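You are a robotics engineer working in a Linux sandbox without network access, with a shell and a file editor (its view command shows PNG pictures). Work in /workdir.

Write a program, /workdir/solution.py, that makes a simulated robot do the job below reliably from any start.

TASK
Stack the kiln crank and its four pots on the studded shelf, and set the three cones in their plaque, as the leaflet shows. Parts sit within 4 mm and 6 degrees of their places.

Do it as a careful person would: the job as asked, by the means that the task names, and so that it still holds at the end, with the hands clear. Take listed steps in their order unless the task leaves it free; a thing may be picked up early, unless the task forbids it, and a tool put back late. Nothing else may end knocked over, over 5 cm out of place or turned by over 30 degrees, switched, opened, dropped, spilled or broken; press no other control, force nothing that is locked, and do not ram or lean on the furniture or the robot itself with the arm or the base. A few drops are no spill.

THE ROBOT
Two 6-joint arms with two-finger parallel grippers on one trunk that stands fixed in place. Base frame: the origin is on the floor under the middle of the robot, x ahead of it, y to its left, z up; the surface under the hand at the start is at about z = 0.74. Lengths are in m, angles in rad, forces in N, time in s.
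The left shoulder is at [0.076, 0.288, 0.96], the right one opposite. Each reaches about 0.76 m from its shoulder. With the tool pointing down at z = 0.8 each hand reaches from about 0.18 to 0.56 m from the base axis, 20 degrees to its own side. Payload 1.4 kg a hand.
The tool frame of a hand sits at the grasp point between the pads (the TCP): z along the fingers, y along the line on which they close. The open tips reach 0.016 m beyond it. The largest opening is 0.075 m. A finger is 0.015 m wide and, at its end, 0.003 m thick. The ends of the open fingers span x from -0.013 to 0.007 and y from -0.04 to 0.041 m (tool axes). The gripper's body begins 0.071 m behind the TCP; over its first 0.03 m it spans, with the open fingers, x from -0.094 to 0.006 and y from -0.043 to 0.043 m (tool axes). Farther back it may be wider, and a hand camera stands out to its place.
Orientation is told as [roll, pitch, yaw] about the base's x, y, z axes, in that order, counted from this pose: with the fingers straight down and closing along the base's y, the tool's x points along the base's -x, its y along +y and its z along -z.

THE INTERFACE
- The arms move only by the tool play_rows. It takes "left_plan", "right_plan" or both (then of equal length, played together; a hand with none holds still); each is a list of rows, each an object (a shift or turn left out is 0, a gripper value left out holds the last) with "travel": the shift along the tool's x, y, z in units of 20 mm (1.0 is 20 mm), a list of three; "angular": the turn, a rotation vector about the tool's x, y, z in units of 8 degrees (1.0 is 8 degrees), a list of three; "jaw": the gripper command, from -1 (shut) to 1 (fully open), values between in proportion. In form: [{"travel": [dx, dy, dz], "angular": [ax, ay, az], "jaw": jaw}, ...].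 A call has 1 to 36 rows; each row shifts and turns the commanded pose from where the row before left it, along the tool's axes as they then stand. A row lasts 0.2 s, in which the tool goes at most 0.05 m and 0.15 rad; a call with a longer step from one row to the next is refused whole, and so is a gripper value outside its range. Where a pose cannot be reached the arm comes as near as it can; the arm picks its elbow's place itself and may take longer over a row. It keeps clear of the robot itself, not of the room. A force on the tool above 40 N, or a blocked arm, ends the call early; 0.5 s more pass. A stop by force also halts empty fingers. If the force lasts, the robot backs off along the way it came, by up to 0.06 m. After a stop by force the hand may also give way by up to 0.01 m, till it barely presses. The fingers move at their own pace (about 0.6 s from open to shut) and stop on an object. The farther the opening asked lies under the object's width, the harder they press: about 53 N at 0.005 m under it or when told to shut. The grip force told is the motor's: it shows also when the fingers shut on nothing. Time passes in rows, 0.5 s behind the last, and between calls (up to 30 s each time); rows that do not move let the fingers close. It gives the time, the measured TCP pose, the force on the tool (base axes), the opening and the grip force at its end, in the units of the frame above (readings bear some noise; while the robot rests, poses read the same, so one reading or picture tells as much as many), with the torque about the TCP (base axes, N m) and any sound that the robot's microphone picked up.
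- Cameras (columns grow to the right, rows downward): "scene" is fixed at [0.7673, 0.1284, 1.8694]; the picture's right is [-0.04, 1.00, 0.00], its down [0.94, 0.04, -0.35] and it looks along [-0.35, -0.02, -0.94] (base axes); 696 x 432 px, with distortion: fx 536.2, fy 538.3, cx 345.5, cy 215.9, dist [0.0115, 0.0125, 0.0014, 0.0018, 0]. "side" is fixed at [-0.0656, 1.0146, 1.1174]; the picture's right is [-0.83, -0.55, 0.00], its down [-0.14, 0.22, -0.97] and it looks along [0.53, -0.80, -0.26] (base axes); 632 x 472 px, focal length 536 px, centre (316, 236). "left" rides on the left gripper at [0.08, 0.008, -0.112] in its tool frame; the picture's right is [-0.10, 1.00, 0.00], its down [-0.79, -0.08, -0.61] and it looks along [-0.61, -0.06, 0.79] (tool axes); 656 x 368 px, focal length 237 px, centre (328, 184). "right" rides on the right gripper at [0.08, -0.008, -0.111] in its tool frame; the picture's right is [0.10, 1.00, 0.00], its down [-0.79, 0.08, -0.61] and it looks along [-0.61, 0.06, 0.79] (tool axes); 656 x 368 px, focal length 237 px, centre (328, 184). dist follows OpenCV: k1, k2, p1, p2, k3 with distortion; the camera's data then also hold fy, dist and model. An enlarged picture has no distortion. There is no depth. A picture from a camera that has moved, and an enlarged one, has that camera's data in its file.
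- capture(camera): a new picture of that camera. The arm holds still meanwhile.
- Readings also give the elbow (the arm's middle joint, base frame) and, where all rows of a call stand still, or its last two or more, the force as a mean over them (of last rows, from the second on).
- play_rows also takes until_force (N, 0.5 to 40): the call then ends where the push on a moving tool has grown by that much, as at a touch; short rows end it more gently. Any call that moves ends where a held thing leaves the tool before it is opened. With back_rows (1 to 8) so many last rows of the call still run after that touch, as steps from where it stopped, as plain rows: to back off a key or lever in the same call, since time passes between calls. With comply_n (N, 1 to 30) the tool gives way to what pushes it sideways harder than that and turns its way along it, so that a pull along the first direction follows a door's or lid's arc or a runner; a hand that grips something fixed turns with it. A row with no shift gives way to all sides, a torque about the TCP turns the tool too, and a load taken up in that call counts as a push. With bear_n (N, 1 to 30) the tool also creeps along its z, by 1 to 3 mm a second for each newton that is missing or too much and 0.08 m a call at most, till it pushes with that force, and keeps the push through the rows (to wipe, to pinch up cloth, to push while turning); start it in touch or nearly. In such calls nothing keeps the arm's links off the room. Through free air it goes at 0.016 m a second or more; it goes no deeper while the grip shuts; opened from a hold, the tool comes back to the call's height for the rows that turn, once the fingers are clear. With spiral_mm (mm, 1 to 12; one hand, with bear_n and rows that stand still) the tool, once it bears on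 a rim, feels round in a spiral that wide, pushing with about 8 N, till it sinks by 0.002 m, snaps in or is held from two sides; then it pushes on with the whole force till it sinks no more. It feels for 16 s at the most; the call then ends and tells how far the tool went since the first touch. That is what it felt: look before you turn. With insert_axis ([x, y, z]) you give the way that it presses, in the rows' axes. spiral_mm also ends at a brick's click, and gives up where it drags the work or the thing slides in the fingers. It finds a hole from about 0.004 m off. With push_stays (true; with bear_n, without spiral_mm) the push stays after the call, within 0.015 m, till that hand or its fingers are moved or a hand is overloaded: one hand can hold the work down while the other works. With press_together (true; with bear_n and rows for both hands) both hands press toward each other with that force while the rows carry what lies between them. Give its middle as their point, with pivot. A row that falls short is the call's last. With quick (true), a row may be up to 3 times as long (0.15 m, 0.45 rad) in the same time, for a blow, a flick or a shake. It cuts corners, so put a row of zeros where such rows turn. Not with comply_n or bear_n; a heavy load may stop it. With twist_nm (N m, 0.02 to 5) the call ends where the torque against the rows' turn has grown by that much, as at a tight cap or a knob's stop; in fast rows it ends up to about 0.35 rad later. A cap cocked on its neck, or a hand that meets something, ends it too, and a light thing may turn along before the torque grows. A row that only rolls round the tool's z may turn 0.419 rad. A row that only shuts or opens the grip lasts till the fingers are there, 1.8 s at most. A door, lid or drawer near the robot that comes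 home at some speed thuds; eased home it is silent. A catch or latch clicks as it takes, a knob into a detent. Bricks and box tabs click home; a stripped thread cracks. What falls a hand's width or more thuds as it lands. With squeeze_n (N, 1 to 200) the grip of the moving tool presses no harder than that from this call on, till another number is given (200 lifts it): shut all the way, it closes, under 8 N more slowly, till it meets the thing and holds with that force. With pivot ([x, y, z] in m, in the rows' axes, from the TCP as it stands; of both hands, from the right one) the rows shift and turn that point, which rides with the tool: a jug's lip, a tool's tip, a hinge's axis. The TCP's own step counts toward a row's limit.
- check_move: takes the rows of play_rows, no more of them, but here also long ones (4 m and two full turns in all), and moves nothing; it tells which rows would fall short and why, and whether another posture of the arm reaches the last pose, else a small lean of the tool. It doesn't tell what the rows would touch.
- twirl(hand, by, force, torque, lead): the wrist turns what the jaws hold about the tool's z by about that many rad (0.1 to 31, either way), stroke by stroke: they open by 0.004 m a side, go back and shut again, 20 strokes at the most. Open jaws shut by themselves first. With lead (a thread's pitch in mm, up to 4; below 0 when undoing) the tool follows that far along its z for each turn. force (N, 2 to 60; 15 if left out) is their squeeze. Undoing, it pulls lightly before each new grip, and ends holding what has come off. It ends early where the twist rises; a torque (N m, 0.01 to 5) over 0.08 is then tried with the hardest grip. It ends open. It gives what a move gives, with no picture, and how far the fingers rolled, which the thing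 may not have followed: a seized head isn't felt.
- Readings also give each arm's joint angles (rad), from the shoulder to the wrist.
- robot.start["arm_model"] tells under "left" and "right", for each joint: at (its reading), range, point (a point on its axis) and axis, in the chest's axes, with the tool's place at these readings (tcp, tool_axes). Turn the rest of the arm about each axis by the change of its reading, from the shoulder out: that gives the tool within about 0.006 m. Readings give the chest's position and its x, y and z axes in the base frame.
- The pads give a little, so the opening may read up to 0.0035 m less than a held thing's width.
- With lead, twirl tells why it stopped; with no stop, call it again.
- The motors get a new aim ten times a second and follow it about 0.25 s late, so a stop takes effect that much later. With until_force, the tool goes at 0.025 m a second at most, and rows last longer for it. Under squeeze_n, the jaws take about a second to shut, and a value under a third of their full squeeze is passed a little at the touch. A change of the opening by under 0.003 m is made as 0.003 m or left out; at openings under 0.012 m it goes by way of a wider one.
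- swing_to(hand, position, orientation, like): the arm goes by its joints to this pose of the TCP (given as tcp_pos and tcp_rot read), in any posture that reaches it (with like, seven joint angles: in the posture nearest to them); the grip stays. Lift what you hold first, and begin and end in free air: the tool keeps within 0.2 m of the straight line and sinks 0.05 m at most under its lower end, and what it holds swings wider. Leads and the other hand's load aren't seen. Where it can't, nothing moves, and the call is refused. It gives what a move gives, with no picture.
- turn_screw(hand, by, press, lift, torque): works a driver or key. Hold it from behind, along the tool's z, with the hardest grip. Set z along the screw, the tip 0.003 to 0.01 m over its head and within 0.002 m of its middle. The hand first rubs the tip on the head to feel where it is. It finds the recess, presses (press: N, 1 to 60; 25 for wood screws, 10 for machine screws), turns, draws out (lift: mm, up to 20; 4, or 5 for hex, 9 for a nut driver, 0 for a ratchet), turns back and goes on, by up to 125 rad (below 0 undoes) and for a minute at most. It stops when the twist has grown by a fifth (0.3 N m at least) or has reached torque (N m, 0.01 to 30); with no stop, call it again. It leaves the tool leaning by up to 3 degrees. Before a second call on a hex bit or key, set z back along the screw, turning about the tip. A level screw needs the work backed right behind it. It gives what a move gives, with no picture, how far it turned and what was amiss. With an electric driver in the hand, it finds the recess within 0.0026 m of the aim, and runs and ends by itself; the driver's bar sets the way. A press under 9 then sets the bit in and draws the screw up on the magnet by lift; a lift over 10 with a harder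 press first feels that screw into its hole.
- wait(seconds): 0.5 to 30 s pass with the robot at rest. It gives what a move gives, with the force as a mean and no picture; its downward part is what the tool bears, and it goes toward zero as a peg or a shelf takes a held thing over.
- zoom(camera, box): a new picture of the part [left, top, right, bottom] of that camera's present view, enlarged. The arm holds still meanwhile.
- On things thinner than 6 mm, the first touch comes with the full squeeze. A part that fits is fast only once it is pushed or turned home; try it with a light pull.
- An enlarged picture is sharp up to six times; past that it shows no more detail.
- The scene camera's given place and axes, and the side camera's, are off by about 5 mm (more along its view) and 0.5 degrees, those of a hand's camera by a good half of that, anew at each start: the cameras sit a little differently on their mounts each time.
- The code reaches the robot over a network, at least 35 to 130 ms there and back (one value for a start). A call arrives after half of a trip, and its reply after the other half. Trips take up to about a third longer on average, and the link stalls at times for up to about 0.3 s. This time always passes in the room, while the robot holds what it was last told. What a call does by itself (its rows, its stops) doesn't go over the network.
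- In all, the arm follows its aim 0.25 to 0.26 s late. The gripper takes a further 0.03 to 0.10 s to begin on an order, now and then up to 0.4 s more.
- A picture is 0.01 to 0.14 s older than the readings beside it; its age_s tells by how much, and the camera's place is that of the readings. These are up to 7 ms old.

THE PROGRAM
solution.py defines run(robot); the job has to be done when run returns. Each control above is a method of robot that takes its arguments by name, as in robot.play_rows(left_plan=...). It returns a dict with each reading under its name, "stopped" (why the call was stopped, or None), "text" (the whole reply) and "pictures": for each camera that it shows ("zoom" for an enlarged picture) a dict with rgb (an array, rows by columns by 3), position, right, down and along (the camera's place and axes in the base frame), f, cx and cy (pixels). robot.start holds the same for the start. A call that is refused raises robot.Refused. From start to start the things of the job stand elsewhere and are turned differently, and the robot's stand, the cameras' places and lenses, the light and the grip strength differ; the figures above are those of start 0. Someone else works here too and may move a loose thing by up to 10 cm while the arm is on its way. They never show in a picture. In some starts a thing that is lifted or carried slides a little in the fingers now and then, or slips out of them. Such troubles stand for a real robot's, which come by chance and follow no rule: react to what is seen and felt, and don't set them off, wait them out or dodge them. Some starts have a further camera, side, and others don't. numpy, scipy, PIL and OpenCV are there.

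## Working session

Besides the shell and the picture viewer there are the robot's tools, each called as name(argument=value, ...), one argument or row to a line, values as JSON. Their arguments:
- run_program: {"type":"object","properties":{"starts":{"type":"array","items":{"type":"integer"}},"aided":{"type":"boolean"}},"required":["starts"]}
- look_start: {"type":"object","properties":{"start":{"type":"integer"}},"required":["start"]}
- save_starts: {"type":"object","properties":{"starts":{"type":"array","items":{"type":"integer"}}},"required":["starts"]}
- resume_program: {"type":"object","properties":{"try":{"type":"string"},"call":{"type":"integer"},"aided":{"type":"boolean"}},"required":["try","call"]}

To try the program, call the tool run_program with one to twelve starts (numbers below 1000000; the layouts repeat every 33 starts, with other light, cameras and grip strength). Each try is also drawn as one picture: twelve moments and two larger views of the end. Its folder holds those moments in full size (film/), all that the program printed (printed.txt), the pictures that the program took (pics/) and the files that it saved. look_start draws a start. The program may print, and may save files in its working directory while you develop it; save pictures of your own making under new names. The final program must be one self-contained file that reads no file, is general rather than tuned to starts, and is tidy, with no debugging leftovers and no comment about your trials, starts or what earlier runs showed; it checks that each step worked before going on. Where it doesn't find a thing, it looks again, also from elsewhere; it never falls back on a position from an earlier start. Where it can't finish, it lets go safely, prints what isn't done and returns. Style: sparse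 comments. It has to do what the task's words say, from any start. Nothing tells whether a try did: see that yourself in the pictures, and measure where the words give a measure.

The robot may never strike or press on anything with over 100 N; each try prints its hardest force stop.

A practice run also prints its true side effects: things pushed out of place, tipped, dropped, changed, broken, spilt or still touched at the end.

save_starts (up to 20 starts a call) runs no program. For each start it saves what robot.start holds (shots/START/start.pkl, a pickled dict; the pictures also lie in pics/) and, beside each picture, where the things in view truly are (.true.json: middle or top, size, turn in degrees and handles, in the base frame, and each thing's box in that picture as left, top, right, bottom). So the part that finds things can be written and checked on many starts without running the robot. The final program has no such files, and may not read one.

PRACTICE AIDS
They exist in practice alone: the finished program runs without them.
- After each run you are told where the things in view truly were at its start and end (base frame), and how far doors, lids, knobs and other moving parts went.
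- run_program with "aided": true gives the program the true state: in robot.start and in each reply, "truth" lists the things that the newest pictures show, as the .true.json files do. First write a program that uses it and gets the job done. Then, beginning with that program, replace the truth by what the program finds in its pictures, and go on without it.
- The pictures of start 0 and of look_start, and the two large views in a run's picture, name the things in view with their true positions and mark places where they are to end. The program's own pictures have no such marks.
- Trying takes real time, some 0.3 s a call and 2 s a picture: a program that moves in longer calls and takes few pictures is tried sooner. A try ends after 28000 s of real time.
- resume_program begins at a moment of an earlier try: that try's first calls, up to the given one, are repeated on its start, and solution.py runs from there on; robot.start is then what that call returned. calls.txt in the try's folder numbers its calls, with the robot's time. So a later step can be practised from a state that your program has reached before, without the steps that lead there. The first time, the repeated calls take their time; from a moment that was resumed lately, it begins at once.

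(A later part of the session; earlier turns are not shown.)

```bash
cd /workdir && cat src/shapes.py src/find.py
```

```text
from kin import *

TABLE = 0.74
PAINT = 0.0013  # the table's coat hides this much of what stands on it
STEP = 0.0006
RING = 0.072
PLATE, SHELF_TOP, PEG = 0.012, 0.016, 0.0201
THIRDS = [math.pi / 2 + k * 2 * math.pi / 3 for k in range(3)]
STUDS = [RING * np.array([math.cos(a), math.sin(a), 0.0]) for a in THIRDS]
FINGER = [(0.0163, -0.0055, 0.0027), (-0.012, -0.029, 0.0075), (-0.058, -0.094, 0.029), (-0.068, -0.094, 0.029)]
FINGER_EDGES = [(0.0052, 0.0027, 0.0163), (0.0056, 0.0075, -0.0117), (0.0055, 0.0236, -0.05), (0.0039, 0.0004, 0.0164),
                (-0.0072, -0.0002, 0.0135), (-0.0434, 0.0015, -0.0288)]


def polygon(r, n, turn=0.0, at=(0.0, 0.0)):
    a = turn + np.arange(n) * 2 * math.pi / n
    return np.c_[np.cos(a), np.sin(a)] * r + np.asarray(at)[:2]


def oblong(hx, hy, at=(0.0, 0.0), turn=0.0):
    corners = np.array([[hx, hy], [-hx, hy], [-hx, -hy], [hx, -hy]])
    return corners @ rz(turn)[:2, :2].T + np.asarray(at)[:2]


def lifted(xy, z):
    return np.c_[xy, np.full(len(xy), z)]


def arc_rows(at, z, r, first=0.0, last=2 * math.pi, ink=0.0):
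    a = np.arange(first, last, STEP / r)
    c, s = np.cos(a), np.sin(a)
    return np.c_[at[0] + r * c, at[1] + r * s, 0 * a + z, -s, c, 0 * a, 0 * a + ink]


class Solid:
    """The convex hull of some points, as planes."""

    def __init__(self, corners):
        self.corners = np.asarray(corners, float)
        planes = ConvexHull(self.corners).equations
        self.planes = planes[np.unique(planes.round(5), axis=0, return_index=True)[1]]
        self.middle = (self.corners.min(0) + self.corners.max(0)) / 2
        self.radius = np.linalg.norm(self.corners - self.middle, axis=1).max()

    def depth(self, pts):
        """Distance outside (a lower bound near corners), negative inside."""
        return (self.planes[:, :3] @ pts.T + self.planes[:, 3:]).max(0)

    def hides(self, eye, pts, grow):
        """Which sight lines from eye to pts pass through the solid."""
        ray = pts - eye
        length = np.linalg.norm(ray, axis=1)
        along = np.clip(ray @ (self.middle - eye) / length ** 2, 0, 1)
        near = np.linalg.norm(eye + along[:, None] * ray - self.middle, axis=1) < self.radius + 0.005
        if near.any():
            start = self.planes[:, :3] @ eye + self.planes[:, 3] - grow
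            rate = ray[near] @ self.planes[:, :3].T
            t = -start / np.where(np.abs(rate) < 1e-12, 1e-12, rate)
            enter = np.maximum(np.where(rate < 0, t, -1e9).max(1), 0)
            leave = np.minimum(np.where(rate >= 0, t, 1e9).min(1), 1)
            near[near] = enter < leave
        return near


class Shape:
    """Edges, turned walls and convex solids of a part, in its own frame (origin under its middle)."""

    def __init__(self):
        self.rows, self.ridges, self.rims, self.walls, self.balls, self.solids = [], [], [], [], [], []

    def line(self, a, b, ink=0.0, trim=0.0):
        a, b = np.asarray(a, float), np.asarray(b, float)
        length, d = np.linalg.norm(b - a), unit(b - a)
        s = np.arange(trim + STEP / 2, length - trim, STEP)[:, None]
        self.rows.append(np.c_[a + s * d, np.tile(d, (len(s), 1)), np.full(len(s), ink)])

    def ridge(self, a, b, planes, shows):
        """An edge that shows only where the faces beside it are turned to the eye in a certain way."""
        self.line(a, b, trim=0.0005)
        self.ridges.append((self.rows.pop(), planes[np.abs(planes @ np.r_[(a + b) / 2, 1]) < 1e-6], shows))

    def outline(self, xy, z, ink=0.0, trim=0.001):
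        pts = lifted(xy, z)
        for a, b in zip(pts, np.roll(pts, -1, 0)):
            self.line(a, b, ink, trim)

    def arc(self, *args, **options):
        self.rows.append(arc_rows(*args, **options))

    def prism(self, xy, z0, z1, top=None):
        self.solids.append(Solid(np.vstack([lifted(xy, z0), lifted(xy if top is None else top, z1)])))

    def turned(self, at, z0, z1, r0, r1):
        self.walls.append((at[0], at[1], z0, z1, r0, r1))
        self.prism(polygon(r0, 14, 0, at), z0, z1, polygon(r1, 14, 0, at))

    def slab(self, hx, hy, height, corner, at=(0.0, 0.0), dip=0.0):
        inner = oblong(hx - corner, hy - corner, at)
        for z in (0.0, height):
            self.outline(oblong(hx, hy, at), z, trim=corner)
        for k, c in enumerate(inner):
            self.arc(c, height, corner, k * math.pi / 2, (k + 1) * math.pi / 2)
            self.walls.append((*c, 0.002, height - 0.002, corner, corner))
        self.prism(np.vstack([polygon(corner, 8, 0, c) for c in inner]), 0, height - dip)

    def peg(self, at, z0, z1, z2, r, tip):
        self.turned(at, z0, z1, r, r)
        self.turned(at, z1, z2, r, tip)
        self.arc(at, z0, r)
        self.arc(at, z2, tip)

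    def done(self):
        self.edges = np.vstack(self.rows)
        self.corners = np.vstack([s.corners for s in self.solids])
        self.height = self.corners[:, 2].max()
        self.radius = np.hypot(*self.corners[:, :2].T).max()
        self.cover = ball_cover(self)
        return self

    def contours(self, eye):
        """Edge samples (point, tangent, ink width), with the outlines of round walls as seen from eye."""
        rows = [self.edges]
        rows += [ridge for ridge, planes, shows in self.ridges if shows(planes @ np.r_[eye, 1] / np.linalg.norm(eye))]
        for inner, outer, z, crest in self.rims:
            for k, r in enumerate(np.linspace(inner, outer, 3)):
                ring = arc_rows((0, 0), z + crest * (k == 1), r)
                tip = (ring[:, :2] @ eye[:2] / r - r) * 2 * crest / (outer - inner)
                bevels = [eye[2] - z + sign * tip > 0.08 * np.linalg.norm(eye) for sign in (-1, 1)]
                rows.append(ring[bevels[0] != bevels[1] if k == 1 else bevels[k // 2]])
        for x, y, z0, z1, r0, r1 in self.walls:
            z = np.arange(z0 + STEP / 2, z1, STEP)
            slope = (r1 - r0) / (z1 - z0)
            r = r0 + slope * (z - z0)
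            c = (r0 + slope * (eye[2] - z0)) / max(math.hypot(eye[0] - x, eye[1] - y), 1e-6)
            for sign in (1, -1) if abs(c) < 1 else ():
                a = math.atan2(eye[1] - y, eye[0] - x) + sign * math.acos(c)
                d = unit(np.array([slope * math.cos(a), slope * math.sin(a), 1.0]))
                rows.append(np.c_[x + r * math.cos(a), y + r * math.sin(a), z, np.tile(d, (len(z), 1)), 0 * z])
        for z, r, squash, z0, z1 in self.balls:
            scale = np.array([r, r, r * squash])
            e = (eye - z * UP) / scale
            u = unit(np.cross(e, [0.3, 0.2, 0.1]))
            v = unit(np.cross(e, u))
            a = np.arange(0, 2 * math.pi, STEP / r)[:, None]
            pts = (e / (e @ e) + math.sqrt(1 - 1 / (e @ e)) * (np.cos(a) * u + np.sin(a) * v)) * scale + z * UP
            tan = (np.cos(a) * v - np.sin(a) * u) * scale / r
            rows.append(np.c_[pts, tan, 0 * a][(pts[:, 2] > z0) & (pts[:, 2] < z1)])
        return np.vstack(rows)


def make_shelf(hx=0.0999, hy=0.113, shift=-0.0228, top=0.016, circle=0.0314, ring=RING, place=-0.1025, px=0.0496, py=0.0183,
               r=0.0055, tip=0.003, z1=0.0037, z2=0.008):
    s = Shape()
    s.slab(hx, hy, top, 0.008, (0, shift))
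    s.arc((0, 0), top, circle, ink=0.001)
    s.outline(oblong(px, py, (0, place)), top, ink=0.001, trim=0.002)
    for at in STUDS:
        s.peg(at * ring / RING, top, top + z1, top + z2, r, tip)
    return s.done()


def make_pillar(body, r=0.0124, peg=0.0055, tip=0.003, z1=0.016, z2=PEG):
    s = Shape()
    s.turned((0, 0), 0, body, r, r)
    s.arc((0, 0), 0, r)
    s.arc((0, 0), body, r)
    s.peg((0, 0), body, body + z1, body + z2, peg, tip)
    return s.done()


def make_pot(height, r, inner, foot, heel, crest):
    s = Shape()
    s.turned((0, 0), 0, heel, foot, r)
    s.turned((0, 0), heel, height, r, r)
    s.arc((0, 0), 0, foot)
    s.rims.append((inner, r, height, crest))
    return s.done()


def make_bowl(height=0.0418, r=0.0279, middle=0.0234, squash=1.044, mouth=0.0204, foot=0.0163):
    s = Shape()
    s.balls.append((middle, r, squash, 0.002, height - 0.001))
    s.arc((0, 0), 0, foot)
    s.arc((0, 0), height, mouth)
    levels = np.linspace(0, height - 0.001, 6)
    radii = r * np.sqrt(np.clip(1 - ((levels - middle) / (r * squash)) ** 2, 0.1, 1))
    s.solids.append(Solid(np.vstack([lifted(polygon(a, 12), z) for z, a in zip(levels, radii)])))
    return s.done()


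def make_setter(top=PLATE, hub=0.0309, half=0.0111, eye=0.0154, hole=0.0067, ring=RING):
    s = Shape()
    s.prism(polygon(hub, 20), 0, top)
    gap, neck = math.asin(half / hub) + 0.04, math.asin(half / eye) + 0.08
    for a, at in zip(THIRDS, STUDS):
        at = at * ring / RING
        s.prism(oblong(ring / 2, half, at / 2, a), 0, top)
        s.prism(polygon(eye, 14, 0, at), 0, top)
        s.arc(at, top, hole)
        for z in (0, top):
            s.arc((0, 0), z, hub, a + gap, a + 2 * math.pi / 3 - gap)
            s.arc(at, z, eye, a - math.pi + neck, a + math.pi - neck)
            for y in (half, -half):
                s.line(rz(a) @ [hub, y, z], rz(a) @ [ring - 0.0115, y, z])
    return s.done()


def make_holder(hx, hy, top, pitch, socket, label=None, shift=0.002, rim=0.0024, dip=0.0012, corner=0.004):
    s = Shape()
    s.slab(hx, hy, top, corner, dip=dip)
    for x in (-pitch, 0, pitch):
        low, high = (lifted(polygon(r, 3, -math.pi / 2, (x, shift)), z) for r, z in ((socket, top - dip), (socket + rim, top)))
        bevels = Solid(np.vstack([low, high])).planes
        bevels = bevels[np.abs(bevels[:, 2]) < 0.99]
        for k in range(3):
            s.ridge(low[k - 1], low[k], bevels, lambda facing: facing[0] < -0.15)
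            s.ridge(high[k - 1], high[k], bevels, lambda facing: facing[0] >= -0.15)
        if label:
            corners = np.insert(oblong(*label[:2], (x, label[2])), 1, -hy - 0.0003, axis=1)
            for k in range(4):
                s.line(corners[k - 1], corners[k], trim=0.0005)
    return s.done()


def make_cone(height=0.06, foot=0.00866, tip=0.00375):
    s = Shape()
    low, high = polygon(foot, 3, -math.pi / 2), polygon(tip, 3, -math.pi / 2)
    s.prism(low, 0, height, high)
    s.outline(low, 0)
    s.outline(high, height, trim=0.0005)
    for a, b in zip(lifted(low, 0), lifted(high, height)):
        s.ridge(a, b, s.solids[0].planes, lambda facing: facing.min() < 0 < facing.max() or facing.min() > 0.3)
    return s.done()


def finger_corners(width, side, rows):
    return np.array([(x, side * (width / 2 + t), z) for x, t, z in rows])


def make_finger_edges(width):
    s = Shape()
    for side in (-1, 1):
        c = finger_corners(width, side, FINGER_EDGES)
        for a, b in ((0, 1), (1, 2), (3, 4), (4, 5)):
            s.line(c[a], c[b], trim=0.002)
        s.line(c[0], c[3], trim=0.0006)
    s.edges = np.vstack(s.rows)
    return s


def make_gripper(width):
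    s = Shape()
    for side in (-1, 1):
        levels = [finger_corners(width, side, [(x, t, z) for x in (far, 0.0056) for t in (0, thick)])
                  for z, far, thick in FINGER]
        s.solids += [Solid(np.vstack(levels[:2])), Solid(np.vstack(levels[1:]))]
    s.prism(oblong(0.05, 0.046, (-0.044, 0)), -0.09, -0.062)
    return s


def ball_cover(shape):
    """Small balls over a part, in its own frame."""
    pts = np.vstack([s.corners * [1, 1, k] + s.middle * UP * (1 - k) for s in shape.solids for k in (1, 0.33)])
    pts = np.vstack([pts, shape.edges[::20, :3]])
    pts = pts[np.unique(np.round(pts / [0.01, 0.01, 0.004]), axis=0, return_index=True)[1]]
    return np.c_[pts, np.full(len(pts), 0.001)]


class Body:
    """A shape at a pose in the room."""

    def __init__(self, kind, shape, p, R=None):
        self.kind, self.shape = kind, shape
        self.p, self.R = np.array(p, float), np.eye(3) if R is None else np.array(R, float)
        self.doubt, self.slack = np.zeros(6), 0.0035

    @property
    def yaw(self):
        return math.atan2(self.R[1, 0], self.R[0, 0])

    @property
    def lean(self):
        return math.acos(min(self.R[2, 2], 1.0))

    def at(self, local):
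        return np.asarray(local) @ self.R.T + self.p

    def local(self, pts):
        return (np.asarray(pts) - self.p) @ self.R

    def copy(self, p=None, R=None):
        return Body(self.kind, self.shape, self.p if p is None else p, self.R if R is None else R)


SHAPES = {
    'shelf': make_shelf(), 'setter': make_setter(), 'tall': make_pillar(0.07), 'short': make_pillar(0.04),
    'blue': make_pot(0.0561, 0.027, 0.0228, 0.0255, 0.0033, 0.0015), 'pink': make_pot(0.0301, 0.0281, 0.024, 0.0255, 0.0024, 0.0015),
    'yellow': make_bowl(),
    'plaque': make_holder(0.045, 0.0151, 0.0159, 0.028, 0.01005, (0.0108, 0.0033, 0.0085)), 'rack': make_holder(0.055, 0.02, 0.0158, 0.036, 0.0106),
    'red': make_cone(),
}
SHAPES.update(green=SHAPES['pink'], teal=SHAPES['red'], purple=SHAPES['red'])
from vision import *

# Log red/green, log blue/green and log green, all against the table's: middles and spreads.
TINTS = {
    'shelf': ((0.28, -0.26, 0.25), (0.06, 0.07, 0.3)),
    'setter': ((0.41, -0.49, 0.1), (0.06, 0.09, 0.35)),
    'plaque': ((0.33, -0.38, 0.1), (0.06, 0.08, 0.35)),
    'rack': ((0.35, -0.43, 0.15), (0.06, 0.09, 0.35)),
    'blue': ((0.135, -0.09, 0.1), (0.045, 0.06, 0.3)),
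    'green': ((0.16, -0.32, -0.12), (0.045, 0.08, 0.45)),
    'pink': ((0.37, -0.19, -0.08), (0.07, 0.05, 0.45)),
    'yellow': ((0.29, -0.42, 0.08), (0.055, 0.11, 0.42)),
    'short': ((0.3, -0.33, -0.65), (0.07, 0.11, 0.55)),
    'tall': ((0.74, -0.87, -0.8), (0.13, 0.3, 0.55)),
    'red': ((1.15, -0.65, -1.1), (0.3, 0.25, 0.7)),
    'teal': ((-0.55, -0.3, -0.7), (0.35, 0.2, 0.7)),
    'purple': ((0.7, 0.25, -1.1), (0.3, 0.25, 0.7)),
}
COUNTS = {'shelf': 1, 'setter': 3, 'rack': 1, 'plaque': 1, 'pink': 1, 'green': 1, 'yellow': 1, 'blue': 1, 'tall': 3,
          'short': 6}
BENCH = np.array([0.42, 1.08])
POTS, PILLARS, CONES = ('blue', 'pink', 'green', 'yellow'), ('tall', 'short'), ('red', 'teal', 'purple')
PERIODS = {'shelf': 2 * math.pi, 'rack': 2 * math.pi, 'plaque': 2 * math.pi, 'setter': 2 * math.pi / 3,
           **dict.fromkeys(CONES, 2 * math.pi / 3)}
PROBES = {
    'shelf': lifted(np.vstack([[0, 0], oblong(0.09, 0.103, (0, -0.022)), polygon(0.09, 8, 0, (0, -0.022))]), 0.016),
    'setter': lifted(np.vstack([[0, 0]] + [polygon(r, 3, THIRDS[0]) for r in (0.04, 0.058, 0.083)]
                               + [polygon(0.022, 3, -THIRDS[0])]), PLATE),
    'plaque': lifted(np.vstack([oblong(0.014, 0.009), oblong(0.04, 0.01)]), 0.0159),
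    'rack': lifted(np.vstack([oblong(0.018, 0.015), oblong(0.05, 0.015), oblong(0.05, 0.005)]), 0.0158),
    'blue': np.vstack([lifted(polygon(0.0248, 7, 100 * z), z) for z in (0.056, 0.052)]),
    **dict.fromkeys(('pink', 'green'), np.vstack([lifted(polygon(0.0258, 7, 75 * z), z) for z in (0.024, 0.018)])),
    'yellow': lifted(polygon(0.025, 12), 0.032),
    'tall': np.vstack([lifted(polygon(0.008, 3, 20 * z), z) for z in (0.008, 0.035, 0.066)] + [[0, 0, 0.085]]),
    'short': np.vstack([lifted(polygon(0.008, 3, 30 * z), z) for z in (0.008, 0.022, 0.036)] + [[0, 0, 0.055]]),
    **dict.fromkeys(CONES, np.outer([0.02, 0.028, 0.036, 0.044, 0.052], UP)),
}


def likeness(view, kind, pts):
    """How much the picture has the colour of this kind at these points."""
    uv = view.project(pts)
    tint = lookup(view.tint(), uv)
    far = sum(((tint[..., k] - middle) / spread) ** 2 for k, (middle, spread) in enumerate(zip(*TINTS[kind])))
    return np.exp(-0.35 * far) * view.inside(uv, 0)


def spots_in(area, step):
    xs, ys = (np.arange(a, b, step) for a, b in area)
    return np.stack(np.meshgrid(xs, ys, indexing='ij'), -1).reshape(-1, 2)


def find_corner(view):
    """The table's near right corner, from where its blue begins and ends."""
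    step = 0.002
    xs, ys = np.arange(0.05, 0.8, step), np.arange(-0.7, 1.0, step)
    uv = view.project(np.stack(np.broadcast_arrays(xs[:, None], ys[None], TABLE), -1))
    tint = lookup(view.tint(), uv)
    top = np.where(view.inside(uv, 0), np.clip((tint[..., 1] - tint[..., 0] + 0.3) / 0.15, 0, 1), np.nan)

    def rises(field):
        change = np.nan_to_num(field[8:] - field[:-8]).mean(1)
        return np.convolve(change, np.hanning(9), 'same')

    near = xs[4 + rises(top[xs < 0.5][:, (ys > -0.3) & (ys < 0.7)]).argmax()]
    across, width = rises(top[(xs > near) & (xs < near + BENCH[0])].T), round(BENCH[1] / step)
    return np.array([near, ys[4 + (across[:-width] - across[width:]).argmax()]])


def proposals(view, kind, area, rest, count):
    """The likeliest places and turns by colour alone; rest is the part's pose on a level at the origin."""
    period = PERIODS.get(kind, 0) if rest.R[2, 2] > 0.9 else 2 * math.pi
    probes, size = rest.at(PROBES[kind]), SHAPES[kind].radius
    step = 0.0025 if size < 0.04 else 0.005
    spots = lifted(spots_in(area, step), 0.0)
    if period:
        hub = probes.mean(0) * UP + lifted(polygon(0.012, 4), 0.0) * (size > 0.04)
        spots = spots[likeness(view, kind, spots[:, None] + hub).max(1) > 0.2]
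    yaws = np.arange(0, period, 0.13) if period else [0.0]
    scores = np.array([likeness(view, kind, spots[:, None] + probes @ rz(a).T).mean(1) for a in yaws])
    best, turn, found = scores.max(0), scores.argmax(0), []
    while len(found) < count and len(best) and best.max() > 0.25:
        k = best.argmax()
        found.append(rest.copy(spots[k] + rz(yaws[turn[k]]) @ rest.p, rz(yaws[turn[k]]) @ rest.R))
        best[np.linalg.norm(spots - spots[k], axis=1) < max(0.6 * size, 0.012)] = 0
    return found


def standing_doubt(body, shift, turn):
    """The doubt of a body that rests on a level; an upright round one has no turn."""
    return doubt_of(shift, turn=turn * (body.kind in PERIODS or body.lean > 0.4))


def judge(view, body, others, span=0.008, swing=0.12):
    """Fits a body that rests on a level to one view; returns how well its edges and colour agree."""
    pixel = np.linalg.norm(body.p - view.eye.p) / view.f
    view = view.around(body.at(body.shape.corners), 12 + 1.5 * span / pixel)
    if view is None:
        return 0.0
    doubt = standing_doubt(body, 0.01, 0.05 + swing)
    fit = Fit([view], [body], {body: spread_of(doubt)}, spread_of(doubt_of()), others, gap=max(2.0, 0.002 / pixel, 0.04 * body.shape.radius / pixel))
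    if not fit.traces:
        return 0.0
    step = max(0.0015, pixel)
    turn = (swing, min(0.12, step / body.shape.radius)) if doubt[5] else 0
    fit.sweep(body, grid((span, step), (span, step), 0, 0, 0, turn), min(step / pixel, 6))
    share, count = fit.settle((5, 3, 2)).support()
    tint = np.sort(likeness(view, body.kind, body.at(PROBES[body.kind])))
    return share * count / (count + 4) * min(1.0, 0.3 + 1.4 * tint[len(tint) // 4:].mean())


def overlap(a, b):
    """Whether two bodies would stand in each other."""
    def enters(one, other):
        pts = other.local(one.at(np.vstack([PROBES[one.kind]] + [0.005 * UP] * (one.kind in POTS))))
        return min(s.depth(pts).min() for s in other.shape.solids) < -0.002

    return enters(a, b) or enters(b, a)


def search(view, kind, area, others, count=1, rest=None):
    """Sightings of a kind in an area, best first, as (score, body)."""
    rest = rest or Body(kind, SHAPES[kind], TABLE * UP)
    found = []
    for body in proposals(view, kind, area, rest, 2 * count + 4):
        if any(overlap(body, b) for b in others if b.kind in PROBES):
            continue
        options = [body]
        if kind in ('shelf', 'rack', 'plaque') or rest.R[2, 2] < 0.9:
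            middle = body.at((0, -0.0222 * (kind == 'shelf'), body.shape.height / 2))
            for a in (1, 2, 3) if kind == 'shelf' else (2,):
                turn = rz(a * math.pi / 2)
                options.append(body.copy(middle + turn @ (body.p - middle), turn @ body.R))
        span = 0.018 if kind == 'shelf' else 0.008
        found.append(max(((judge(view, b, others, span), b) for b in options), key=lambda f: f[0]))
    kept = []
    for score, body in sorted(found, key=lambda f: -f[0]):
        if not any(overlap(body, b) for b in others + [b for _, b in kept] if b.kind in PROBES):
            kept.append((score, body))
    return kept
```

```bash
cd /workdir && cat src/vision.py; cat dev.py; cat mk.sh sm.sh ex.sh
```

```text
from shapes import *
import copy


def lookup(image, uv):
    """Bilinear values of an image at an array of pixel places."""
    flat = uv.reshape(-1, 2).astype(np.float32)
    count = len(flat)
    if count == 0:
        return np.zeros(uv.shape[:-1] + image.shape[2:], np.float32)
    flat = np.vstack([flat, np.zeros((-count % 1024, 2), np.float32)]).reshape(-1, 1024, 2)
    out = cv2.remap(image, flat, None, cv2.INTER_LINEAR, borderMode=cv2.BORDER_REPLICATE)
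    return out.reshape((-1,) + image.shape[2:])[:count].reshape(uv.shape[:-1] + image.shape[2:])


class Eye:
    """A camera pose; R holds the picture's right, down and along as columns."""

    def __init__(self, p, R):
        self.p, self.R = np.array(p, float), np.array(R, float)


def eye_of(picture):
    u, _, vt = np.linalg.svd(np.c_[picture['right'], picture['down'], picture['along']])
    return Eye(picture['position'], u @ vt)


def lens_of(picture):
    """Focal length, centre and size, in pixels."""
    return float(picture['f']), np.array([picture['cx'], picture['cy']]), np.array(picture['rgb'].shape[1::-1])


class View:
    """One undistorted picture, taken from an eye."""

    def __init__(self, picture, eye):
        self.eye, self.f = eye, float(picture['f'])
        self.centre = np.array([picture['cx'], picture['cy']]) - 0.5
        self.rgb = np.ascontiguousarray(picture['rgb'][:, :, :3]).astype(np.float32)
        self.size = np.array(self.rgb.shape[1::-1])
        self.lab = cv2.cvtColor(cv2.GaussianBlur(self.rgb, (0, 0), 0.8) / 255, cv2.COLOR_RGB2Lab)
        self.maps = {}

    def pixels(self, c):
        scale = self.f / np.maximum(c[..., 2], 1e-3)
        return np.stack([self.centre[k] + scale * c[..., k] for k in (0, 1)], -1)

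    def project(self, pts):
        return self.pixels((np.asarray(pts) - self.eye.p) @ self.eye.R)

    def inside(self, uv, border=3):
        u, v, (right, bottom) = uv[..., 0], uv[..., 1], self.size - 1 - border
        return (u > border) & (v > border) & (u < right) & (v < bottom)

    def around(self, pts, border):
        """The part of the picture that shows these points, or None."""
        uv = self.project(pts)
        x0, y0 = np.clip(uv.min(0) - border, 0, self.size).astype(int)
        x1, y1 = np.clip(uv.max(0) + border, 0, self.size).astype(int)
        if min(x1 - x0, y1 - y0) < 12:
            return None
        part = copy.copy(self)
        part.lab, tint = (np.ascontiguousarray(a[y0:y1, x0:x1]) for a in (self.lab, self.tint()))
        part.centre, part.size, part.maps = self.centre - [x0, y0], np.array([x1 - x0, y1 - y0]), {'tint': tint}
        return part

    def tint(self):
        """Log colour ratios and brightness, against the table's."""
        if 'tint' not in self.maps:
            c = np.log(cv2.GaussianBlur(self.rgb, (0, 0), 0.8) + 12)
            tint = np.dstack([c[..., 0] - c[..., 1], c[..., 2] - c[..., 1], c[..., 1]])
            table, some = np.float32([-0.28, 0.17, 5.1]), tint[::4, ::4].reshape(-1, 3)
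            for reach in (0.16, 0.08):
                near = some[(np.abs(some - table) < [reach, reach, 0.6]).all(1)]
                table = np.median(near, 0) if len(near) > 0.02 * len(some) else table
            self.maps['tint'] = tint - table
        return self.maps['tint']

    def edge_map(self, spread):
        """Edge strength in eight directions, stacked downward and smeared by some pixels."""
        spread = max(1, int(round(spread)))
        if spread not in self.maps:
            gx, gy = (cv2.Sobel(self.lab, cv2.CV_32F, *d, scale=0.125) for d in ((1, 0), (0, 1)))
            xx, yy, xy = (np.einsum('ijk,ijk->ij', a, b) for a, b in ((gx, gx), (gy, gy), (gx, gy)))
            size, norm = (xx + yy) / (xx + yy + 9), np.hypot(2 * xy, xx - yy) + 1e-6
            cos, sin = (xx - yy) / norm / 2, xy / norm
            disc = cv2.getStructuringElement(cv2.MORPH_ELLIPSE, (2 * (spread // 2) + 1,) * 2)
            layers = [np.square(0.5 + cos * math.cos(a) + sin * math.sin(a)) for a in np.arange(8) * math.pi / 4]
            layers = np.array([cv2.GaussianBlur(cv2.dilate(size * a * a * a, disc), (0, 0), 0.6 * spread) for a in layers], np.float32)
            self.maps[spread] = np.vstack(layers - 0.7 * layers.mean(0))
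        return self.maps[spread]


def hidden(eye, pts, blockers):
    """Which points lie behind a body; the gripper's solids count a little larger than they are."""
    out = np.zeros(len(pts), bool)
    for b in blockers:
        e, local = b.local(eye.p), b.local(pts)
        grow = 0.001 if b.kind == 'gripper' else -0.00025
        for solid in b.shape.solids:
            out |= solid.hides(e, local, grow)
    return out


class Trace:
    """The edge samples of one body that one view should show."""

    def __init__(self, view, body, blockers, gap=4.0):
        self.view, self.body = view, body
        rows = body.shape.contours(body.local(view.eye.p))
        self.pts, self.tan, self.ink = rows[:, :3], rows[:, 3:6], rows[:, 6]
        self.pts += np.clip(TABLE + PAINT - body.at(self.pts)[:, 2:], 0, PAINT) * body.R[2]
        uv, _, depth, stretch = self.image()
        walked = np.floor(np.cumsum(np.minimum(stretch * STEP / gap, 1)))
        self.keep(view.inside(uv) & (depth > 0.06) & (np.diff(walked, prepend=-1) > 0))
        if len(self.pts):
            self.keep(~hidden(view.eye, body.at(self.pts), [body] + [b for b in blockers if b is not body]))

    def keep(self, mask):
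        self.pts, self.tan, self.ink = self.pts[mask], self.tan[mask], self.ink[mask]

    def image(self):
        """Pixels, edge normals, depths and pixels per metre along the edge."""
        v = self.view
        c = (self.body.at(self.pts) - v.eye.p) @ v.eye.R
        t = self.tan @ self.body.R.T @ v.eye.R
        z = np.maximum(c[:, 2:], 1e-3)
        d = v.f * (t[:, :2] - c[:, :2] * t[:, 2:] / z) / z
        stretch = np.linalg.norm(d, axis=1) + 1e-9
        return v.pixels(c), np.c_[-d[:, 1], d[:, 0]] / stretch[:, None], c[:, 2], stretch

    def match(self, reach):
        """Looks along each normal for the best edge (or ink line) within reach pixels."""
        uv, n, depth, _ = self.image()
        reach = int(math.ceil(reach))
        t = np.arange(-reach - 1, reach + 2.0)
        side = np.array([-1.5, 0, 1.5])[None, None, :, None] * np.c_[n[:, 1], -n[:, 0]][:, None, None]
        line = uv[:, None, None] + t[None, :, None, None] * n[:, None, None] + side
        half = np.where(self.ink > 0, self.ink * self.view.f / depth * 0.5 + 1.5, 0.75)
        off = half[:, None, None, None] * n[:, None, None]
        a, b = (lookup(self.view.lab, line + s * off).mean(2) for s in (1, -1))
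        g = np.linalg.norm(a - b, axis=2) / 1.5
        inked = self.ink > 0
        if inked.any():
            mid = lookup(self.view.lab, line[inked]).mean(2)
            g[inked] = np.maximum((a[inked] + b[inked])[..., 0] / 2 - mid[..., 0], 0) / 2
        lo, mid, hi = g[:, :-2], g[:, 1:-1], g[:, 2:]
        worth = (mid >= lo) * (mid > hi) * mid / (mid + 4) * np.exp(-(t[1:-1] / reach) ** 2 * 1.2)
        k = worth.argmax(1)
        lo, mid, hi, worth = (x[np.arange(len(k)), k] for x in (lo, mid, hi, worth))
        shift = t[1:-1][k] + np.clip(0.5 * (lo - hi) / np.minimum(lo - 2 * mid + hi, -1e-6), -0.5, 0.5)
        self.found, self.normal = uv + shift[:, None] * n, n
        self.weight = (worth > 0) * mid ** 2 / (mid ** 2 + 4)

    def misses(self):
        return ((self.found - self.view.project(self.body.at(self.pts))) * self.normal).sum(1)

    def slopes(self, about):
        """Change of each sample along its normal, in pixels, for a shift of the body and a turn about a point."""
        v, world = self.view, self.body.at(self.pts)
        c = (world - v.eye.p) @ v.eye.R
        g = np.c_[self.normal, -(self.normal * c[:, :2]).sum(1) / c[:, 2]] * (v.f / c[:, 2:]) @ v.eye.R.T
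        return np.c_[g, np.cross(world - about, g)], c[:, 2]


def doubt_of(shift=0.0, lift=0.0, lean=0.0, turn=0.0):
    return np.array([shift, shift, lift, lean, lean, turn])


def spread_of(doubt):
    """A square root of a pose covariance, with a column for each freedom."""
    return np.diag(doubt)[:, doubt > 0]


class Fit:
    """Moves an eye and some loose bodies, each within its spread, till their edges lie on the pictures' edges."""

    def __init__(self, views, bodies, loose, eye_spread, blockers=(), riders=(), gap=4.0):
        self.views, self.bodies, self.eye, self.gap = views, list(bodies), views[0].eye, gap
        self.blockers, self.riders = list(bodies) + list(blockers), list(riders)
        self.slots, count = {}, 0
        for thing, spread in {self.eye: eye_spread, **loose}.items():
            self.slots[thing] = (slice(count, count + spread.shape[1]), spread)
            count += spread.shape[1]
        self.x = np.zeros(count)
        self.home = {t: (t.p.copy(), t.R.copy()) for t in list(self.slots) + self.riders}
        self.trace()

    def trace(self):
        traces = (Trace(v, b, self.blockers, self.gap) for v in self.views for b in self.bodies)
        self.traces = [t for t in traces if len(t.pts)]

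    def twist(self, thing):
        if thing not in self.slots:
            return np.zeros(6)
        part, spread = self.slots[thing]
        return spread @ self.x[part]

    def place(self):
        for thing, (p, R) in self.home.items():
            d = self.twist(thing)
            thing.p, thing.R = p + d[:3], exp(d[3:]) @ R
        p, R = self.home[self.eye]
        turn = self.eye.R @ R.T
        for b in self.riders:
            b.p, b.R = self.eye.p + turn @ (b.p - p), turn @ b.R

    def undo(self):
        self.x[:] = 0
        self.place()

    def scores(self, thing, twists, spread):
        """How well the edges would lie after each of many twists of the eye or of one body."""
        chosen = [b for b in self.bodies if b not in self.riders] if thing is self.eye else [thing]
        turns, score, count = Rotation.from_rotvec(twists[:, 3:]).as_matrix(), np.zeros(len(twists)), 1e-6
        traces = [t for t in self.traces if t.body in chosen]
        skip = 1 + sum(len(t.pts) for t in traces) * len(twists) // 3000000
        if thing is self.eye:
            M = (turns @ self.eye.R).swapaxes(1, 2)
            M = np.dstack([M, -M @ twists[:, :3, None]])
        else:
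            M = np.dstack([self.eye.R.T @ turns, (thing.p - self.eye.p + twists[:, :3]) @ self.eye.R])
        for t in traces:
            v, n, pts = t.view, t.image()[1][::skip], t.body.at(t.pts[::skip]) - thing.p
            pts = np.c_[pts, np.ones(len(pts))].T.astype(np.float32)
            x, y, z = (M[:, k].astype(np.float32) @ pts for k in range(3))
            z = v.f / np.maximum(z, 1e-3)
            x, y = x * z + float(v.centre[0]), y * z + float(v.centre[1])
            x[(y < 1) | (y > int(v.size[1]) - 2)] = -9
            y += (np.round(np.arctan2(n[:, 1], n[:, 0]) * 8 / math.pi) % 8 * v.size[1]).astype(np.float32)
            score += cv2.remap(v.edge_map(spread * (v.f / self.views[0].f) ** 0.8), x, y, cv2.INTER_LINEAR).sum(1)
            count += len(n)
        return score / count

    def sweep(self, thing, twists, spread):
        """Takes the likeliest of many twists."""
        part, factor = self.slots[thing]
        steps = twists @ np.linalg.pinv(factor).T
        self.x[part] += steps[np.argmax(self.scores(thing, twists, spread) - 0.002 * ((steps + self.x[part]) ** 2).sum(1))]
        self.place()
        self.trace()

    def anchor(self, body, p, R):
        """Counts a body's spread from another pose than the one it has."""
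        part, spread = self.slots[body]
        self.home[body], self.x[part] = (p, R), np.linalg.pinv(spread) @ np.r_[body.p - p, log(body.R @ R.T)]

    def leap(self, body, twists, gain=0.08, spread=None):
        """Moves a body beyond its spread by the best of some twists, if it fits clearly better there."""
        d = twists[self.scores(body, twists, 2).argmax()]
        if spread is None and np.abs(d / doubt_of(0.002, 0.002, 0.07, 0.07)).max() < 1:
            return False
        x, (p, R), slot, (before, samples) = self.x.copy(), self.home[body], self.slots[body], self.support([body])
        d, self.x[slot[0]] = d + self.twist(body), 0
        self.home[body], self.slots[body] = (p + d[:3], exp(d[3:]) @ R), slot if spread is None else (slot[0], spread)
        share, count = self.again((5, 3, 2)).support([body])
        if share >= max(before + gain, 0.5) and count >= 20 and share * count > 0.9 * before * samples:
            return True
        self.x, self.home[body], self.slots[body] = x, (p, R), slot
        self.again((3, 2))
        return False

    def again(self, reaches):
        self.place()
        self.trace()
        return self.settle(reaches)

    def without(self, bodies):
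        """Settles anew with no regard to some bodies."""
        everything = self.bodies, self.blockers
        self.bodies, self.blockers = ([b for b in some if b not in bodies] for some in everything)
        self.again((5, 3, 2))
        self.bodies, self.blockers = everything
        self.trace()

    def settle(self, reaches=(6, 4, 3, 2)):
        self.info = np.eye(len(self.x))
        for i, reach in enumerate(reaches):
            if i == len(reaches) - 2:
                self.trace()
            for t in self.traces:
                t.match(reach)
            for cut in (1.0, 0.6, 0.4):
                self.info, pull = np.eye(len(self.x)), -self.x
                for t in self.traces:
                    J = np.zeros((len(t.pts), len(self.x)))
                    slopes, depth = t.slopes(self.eye.p)
                    if t.body not in self.riders:
                        part, spread = self.slots[self.eye]
                        J[:, part] = -slopes @ spread
                    if t.body in self.slots:
                        part, spread = self.slots[t.body]
                        J[:, part] = t.slopes(t.body.p)[0] @ spread
                    r = t.misses()
                    w = t.weight / (1 + (r / (cut * reach)) ** 2) ** 2 / (1.5 + (0.0005 * t.view.f / depth) ** 2)
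                    self.info += J.T @ (w[:, None] * J)
                    pull = pull + J.T @ (w * r)
                self.x = self.x + np.linalg.solve(self.info, pull)
                self.place()
        return self

    def covariance(self, thing):
        part, spread = self.slots[thing]
        return spread @ np.linalg.inv(self.info)[part, part] @ spread.T

    def support(self, bodies=None):
        """The share of the edge samples that lie on a clear edge, and their number."""
        good, count = 0.0, 0
        for t in self.traces:
            if bodies is None or t.body in bodies:
                t.match(3)
                slack = 0.9 + 0.0002 * t.view.f / t.image()[2]
                good += (t.weight * (np.abs(t.misses()) < slack)).sum()
                count += len(t.pts)
        return good / max(count, 1), count


def grid(*axes):
    """All combinations of six (half range, step) pairs, as twists."""
    ticks = [np.arange(-round(a[0] / a[1]), round(a[0] / a[1]) + 1) * a[1] if a else np.zeros(1) for a in axes]
    return np.stack(np.meshgrid(*ticks, indexing='ij'), -1).reshape(-1, len(axes))
# dev harness: logs calls (for replay) and traces the job's steps
import sys,pickle,time,traceback,os,glob; sys.path.insert(0,'/workdir/src'); sys.path.insert(0,'/workdir')
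import job as J, sight as S, arm as A, find as F_, vision as V
from job import *
from truth import bodies_of
np.set_printoptions(precision=1,suppress=True,linewidth=200)
TROUBLES=[0]; ARMS=[]; KEEP=None; OUT=None; ROBOT=None; VIZ=None; T0=time.time()
def say(*a): print('[%d]'%ROBOT.n,*a,file=OUT,flush=True)
class Tap:
    def __init__(s,robot):
        s.r=robot; s.start=robot.start; s.Refused=robot.Refused; s.n=0; s.f=open('log.pkl','wb'); s.dump('start',{},robot.start); s.truth=robot.start.get('truth'); s.last=robot.start
    def dump(s,n,kw,r):
        r=dict(r); r['pictures']={c:{**p,'rgb':cv2.imencode('.png',np.ascontiguousarray(p['rgb']),[cv2.IMWRITE_PNG_COMPRESSION,1])[1]} for c,p in r.get('pictures',{}).items()}
        pickle.dump((n,kw,r),s.f); s.f.flush()
    def __getattr__(s,n):
        def call(**kw):
            s.n+=1
            if s.n>1150 or TROUBLES[0]>16: say('ABORT'); raise End()
            r=getattr(s.r,n)(**kw); s.dump(n,kw,r); s.note(n,r); return r
        return call
    def note(s,n,r):
        s.truth=r.get('truth') or s.truth
        if 'time' in r:
            s.last=r
            odd=[k+':'+str(r[k]) for k in r if k not in s.start and k not in('truth',) and 'allow a turn' not in k and 'mean force' not in k and 'so far' not in k]
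            if odd or r['stopped']: say('REPLY',r['stopped'],odd)
def read_log(path,want=None):
    with open(path,'rb') as f:
        for i in range(10**6):
            try: n,kw,r=pickle.load(f)
            except EOFError: return
            for p in r['pictures'].values() if want is None or i in want or i==0 else (): p['rgb']=cv2.imdecode(p['rgb'],cv2.IMREAD_UNCHANGED)
            yield n,kw,r
class End(BaseException): pass
class Replay(Tap):
    Refused=RuntimeError
    def __init__(s,path,stop=10**9,first=0): s.it=read_log(path,range(max(first-60,0),10**6)); s.start=next(s.it)[2]; s.n=0; s.truth=s.start.get('truth'); s.stop=stop
    def __getattr__(s,n):
        def call(**kw):
            kind=lambda n,kw:n if n!='play_rows' else 'grip' if 'squeeze_n' in kw else 'move'
            x=s.__dict__.pop('ahead',None) or next(s.it,None); want=kind(n,kw)
            if n=='wait' and x and x[0]!='wait': s.ahead=x; return s.lastmove
            if x and kind(*x[:2])!='move' and want=='move' and s.__dict__.get('spare',0)<8: s.ahead=x; s.spare=s.__dict__.get('spare',0)+1; return s.lastmove
            s.spare=0; s.n+=1
            while x and kind(*x[:2])=='move' and want!='move':
                for a in ARMS: a.read(x[2]); a.carry()
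                s.lastmove=x[2]; x=next(s.it,None); s.n+=1
            if x and x[0]=='play_rows': s.lastmove=x[2]
            if x is None or x[0]!=n or s.n>s.stop: say('END of replay',n,x and x[0]); raise End()
            s.note(n,x[2]); return x[2]
        return call
def wrap_method(cls,name,after=None,before=None):
    f=getattr(cls,name)
    def g(self,*a,**k):
        if before: before(self,*a,**k)
        t=time.time(); r=f(self,*a,**k)
        if after: after(self,r,time.time()-t,*a,**k)
        return r
    setattr(cls,name,g)
mm=lambda v:np.asarray(v)*1000
def on_look(s,fit,t,arm,focus=None,target=None):
    if fit is None: return say('  look FAILED',arm.hand)
    m=''
    for b in (target,arm.held):
        if b is not None: m+=' %s %s %.2f/%d'%(b.kind,mm(fit.twist(b)),*fit.support([b]))
    say('  look',arm.hand[0],mm(fit.twist(fit.eye)),'%.2f/%d'%fit.support(),m,'SUSPECT '+str([(b.kind,'%.2f/%d'%fit.support([b])) for b in s.suspects]) if s.suspects else '','%.0fs'%t)
    if KEEP is not None: KEEP[ROBOT.n]=([(v,Eye(v.eye.p,v.eye.R)) for v in fit.views],[b.copy() for b in fit.blockers],arm.tool(),arm.held and fit.bodies.index(arm.held),arm.width)
    if VIZ and VIZ[0]<=ROBOT.n<=VIZ[1]:
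        from viz import draw,tile
        tile([draw(v,fit.traces,1.5) for v in fit.views],'/workdir/tmp/v%d.png'%ROBOT.n,2)
def versus(room):
    T=bodies_of([t for t in ROBOT.truth or []]); P=[]
    for t in T:
        c=[b for b in room.all(t.kind) if np.linalg.norm((b.p-t.p)[:2])<0.03]
        if c: P.append((t,min(c,key=lambda b:np.linalg.norm((b.p-t.p)[:2]))))
    if len(P)<3: return ''
    a=np.array([t.p[:2] for t,b in P]); b=np.array([b.p[:2] for t,b in P]); a0=a-a.mean(0); b0=b-b.mean(0)
    th=math.atan2((b0[:,0]*a0[:,1]-b0[:,1]*a0[:,0]).sum(),(a0*b0).sum()); r=b0@rz(th)[:2,:2].T-a0
    return 'vs truth %d/%d shift %s turn %.1f rms %.1f max %.1f'%(len(P),len(T),mm(b.mean(0)-a.mean(0)),math.degrees(th),1000*np.sqrt((r**2).sum(1).mean()),1000*np.linalg.norm(r,axis=1).max())
def on_pick(s,m):
    g=m.take.grasp; R=g.poses[1][1]
    say('PICK',m.body.kind,m.take.arm.hand,mm(m.body.p),'->',mm(m.goal.p),'tilt %d pt %s cost %.1f+%.1f'%(round(math.degrees(math.acos(-R[2,2]))),mm(g.point),m.take.cost,m.give.cost))
def install():
    wrap_method(Sight,'look',on_look)
    wrap_method(Sight,'survey',lambda s,r,t:say('survey %.0fs'%t,mm(s.room.corner),s.missing(),versus(s.room)))
    wrap_method(Sight,'lose',lambda s,r,t,b:say('LOST',b.kind,mm(b.p)))
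    wrap_method(Sight,'admit',lambda s,r,t,b:hasattr(s,'surveyed') and say('FOUND',b.kind,mm(b.p),'lean %d'%math.degrees(b.lean)))
    wrap_method(Sight,'find_mount',lambda s,r,t,a:(setattr(s,'surveyed',1),say('mount',r,mm(a.x[PART['mount']]))))
    wrap_method(Job,'begin',lambda s,r,t:say('begun %.0fs'%t,s.sight.missing(),versus(s.room)))
    wrap_method(Job,'pick',None,on_pick); wrap_method(Job,'review',None,snap)
    wrap_method(Job,'place',lambda s,r,t,g,seat:say('PLACED',s.move.body.kind,mm(s.move.body.p-s.move.goal.p),'vs shelf',mm(s.room.one('shelf').local(s.move.body.p)),'yaw %.1f'%math.degrees(wrap(s.move.body.yaw-s.room.one('shelf').yaw,PERIODS.get(s.move.body.kind,1e-9))),'t=%.0f'%(time.time()-T0)))
    def leap(s,b,*a,f=Fit.leap):
        p,R=b.p.copy(),b.R.copy(); s0=s.support([b])[0]; r=f(s,b,*a)
        if r: say('  LEAP',b.kind,mm(b.p-p),np.degrees(log(b.R@R.T)),'%.2f->%.2f/%d'%(s0,*s.support([b])))
        return r
    Fit.leap=leap
    wrap_method(Arm,'settle',lambda s,r,t,*a,**k:say('  settle',mm(r),'in',ROBOT.n-s.n0),lambda s,*a,**k:setattr(s,'n0',ROBOT.n))
    wrap_method(Arm,'grip',lambda s,r,t,w,*a:w==0 and say('  grip',round(s.width*1000,1),s.squeeze),lambda s,w,*a:w>0 and s.held is not None and say('  release at',mm(s.held.p),'force',s.force))
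    wrap_method(Arm,'shift',lambda s,r,t,p,R,**k:say('    shift miss',mm(p-s.tool()[0]),mm(log(R@s.tool()[1].T)),'droop',mm(s.droop),'F',s.force))
    f=Trouble.__init__
    Trouble.__init__=lambda s,*a:(say('TROUBLE',*a),TROUBLES.__setitem__(0,TROUBLES[0]+1),f(s,*a))[2]
class P(pickle.Pickler):
    def persistent_id(s,o):
        if isinstance(o,Tap): return 'robot'
        if isinstance(o,Shape):
            for k,v in SHAPES.items():
                if v is o: return k
class U(pickle.Unpickler):
    def persistent_load(s,k): return ROBOT if k=='robot' else SHAPES[k]
SNAPDIR='.'
def snap(job):
    ARMS[:]=job.arms
    os.makedirs(SNAPDIR+'/snap',exist_ok=True)
    with open(SNAPDIR+'/snap/%04d.pkl'%ROBOT.n,'wb') as f: P(f).dump(job)
def run_dir(run): return sorted(glob.glob('/workdir/runs/%s*'%run),key=len)[0]
def load_snap(run,n):
    """the last snapshot at or before call n"""
    fs=[f for f in sorted(glob.glob(run_dir(run)+'/snap/*.pkl')) if int(f[-8:-4])<=n]
    if not fs: return None,0
    job=U(open(fs[-1],'rb')).load()
    job.__dict__.setdefault('studs',None); job.sight.__dict__.setdefault('arms',job.arms); job.sight.lost=[b for b in job.sight.lost if isinstance(b,Body)]
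    return job,int(fs[-1][-8:-4])
def resumed(job):
    def run(robot):
        def make(r): J.Job=Job; job.begin=lambda:job.__dict__.pop('begin'); return job
        J.Job=make
        J.run(robot)
    return run
def main(robot,body=None,resume=None):
    global OUT,ROBOT,T0
    OUT=open('out.txt','w'); ROBOT=Tap(robot); TROUBLES[0]=0; T0=time.time()
    if not getattr(J,'installed',0): install(); J.installed=1
    if resume:
        job,n=load_snap(*resume); assert n==resume[1],n; body=resumed(job); open('base.txt','w').write('%s %d'%resume)
    try: (body or J.run)(ROBOT)
    except End: print('dev abort')
    except Exception: say(traceback.format_exc()); print(traceback.format_exc()[-300:])
    say('took %.0fs'%(time.time()-T0))
def replay(run,first=0,last=10**9,viz=False,save=False):
    global OUT,VIZ,ROBOT,SNAPDIR
    OUT=sys.stdout; VIZ=(first,last) if viz else None; d=run_dir(run); SNAPDIR=d if save else '/tmp'
    ROBOT=Replay(d+'/log.pkl',last,first)
    if not getattr(J,'installed',0): install(); J.installed=1
    job,n=load_snap(run,first) if first or os.path.exists(d+'/base.txt') else (None,0)
    while ROBOT.n<n: ROBOT.n+=1; next(ROBOT.it)
    try: (resumed(job) if job else J.run)(ROBOT)
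    except (End,Trouble): pass
    return job
if __name__=='__main__':
    a=sys.argv[1:]; flags=[x for x in a if x[0]=='-']; a=[x for x in a if x[0]!='-']
    import dev; dev.replay(a[0],*map(int,a[1:]),viz='-v' in flags,save='-s' in flags)
#!/bin/bash
# mk.sh [RUN CALL]: dev stub
if [ -n "$1" ]; then R=",resume=('$1',$2)"; fi
printf "import sys; sys.path.insert(0,'/workdir')\nimport dev\ndef run(robot): dev.main(robot$R)\n" > /workdir/solution.py
#!/bin/bash
# sm.sh RUN [from to]: summary of a run's log
awk -v a=${2:-0} -v b=${3:-99999} '{n=substr($1,2,length($1)-2)+0; if(n>=a&&n<=b) print}' /workdir/runs/$1/out.txt | grep -E "${4:-PICK|PLACED|TROUBLE|LOST|FOUND|LEAP|REPLY|FAILED|SUSPECT|took|begun|survey|Error}" | sed 's/droop \[[^]]*\]//; s/  */ /g; s/\[ /[/g' | cut -c1-170
grep -E "EXP|took|TROUBLE" runs/$1/out.txt | sed 's/  */ /g; s/\[ /[/g; s/top\[-\?[01], -\?[01], -\?[01]\]z88[45]//g'
```

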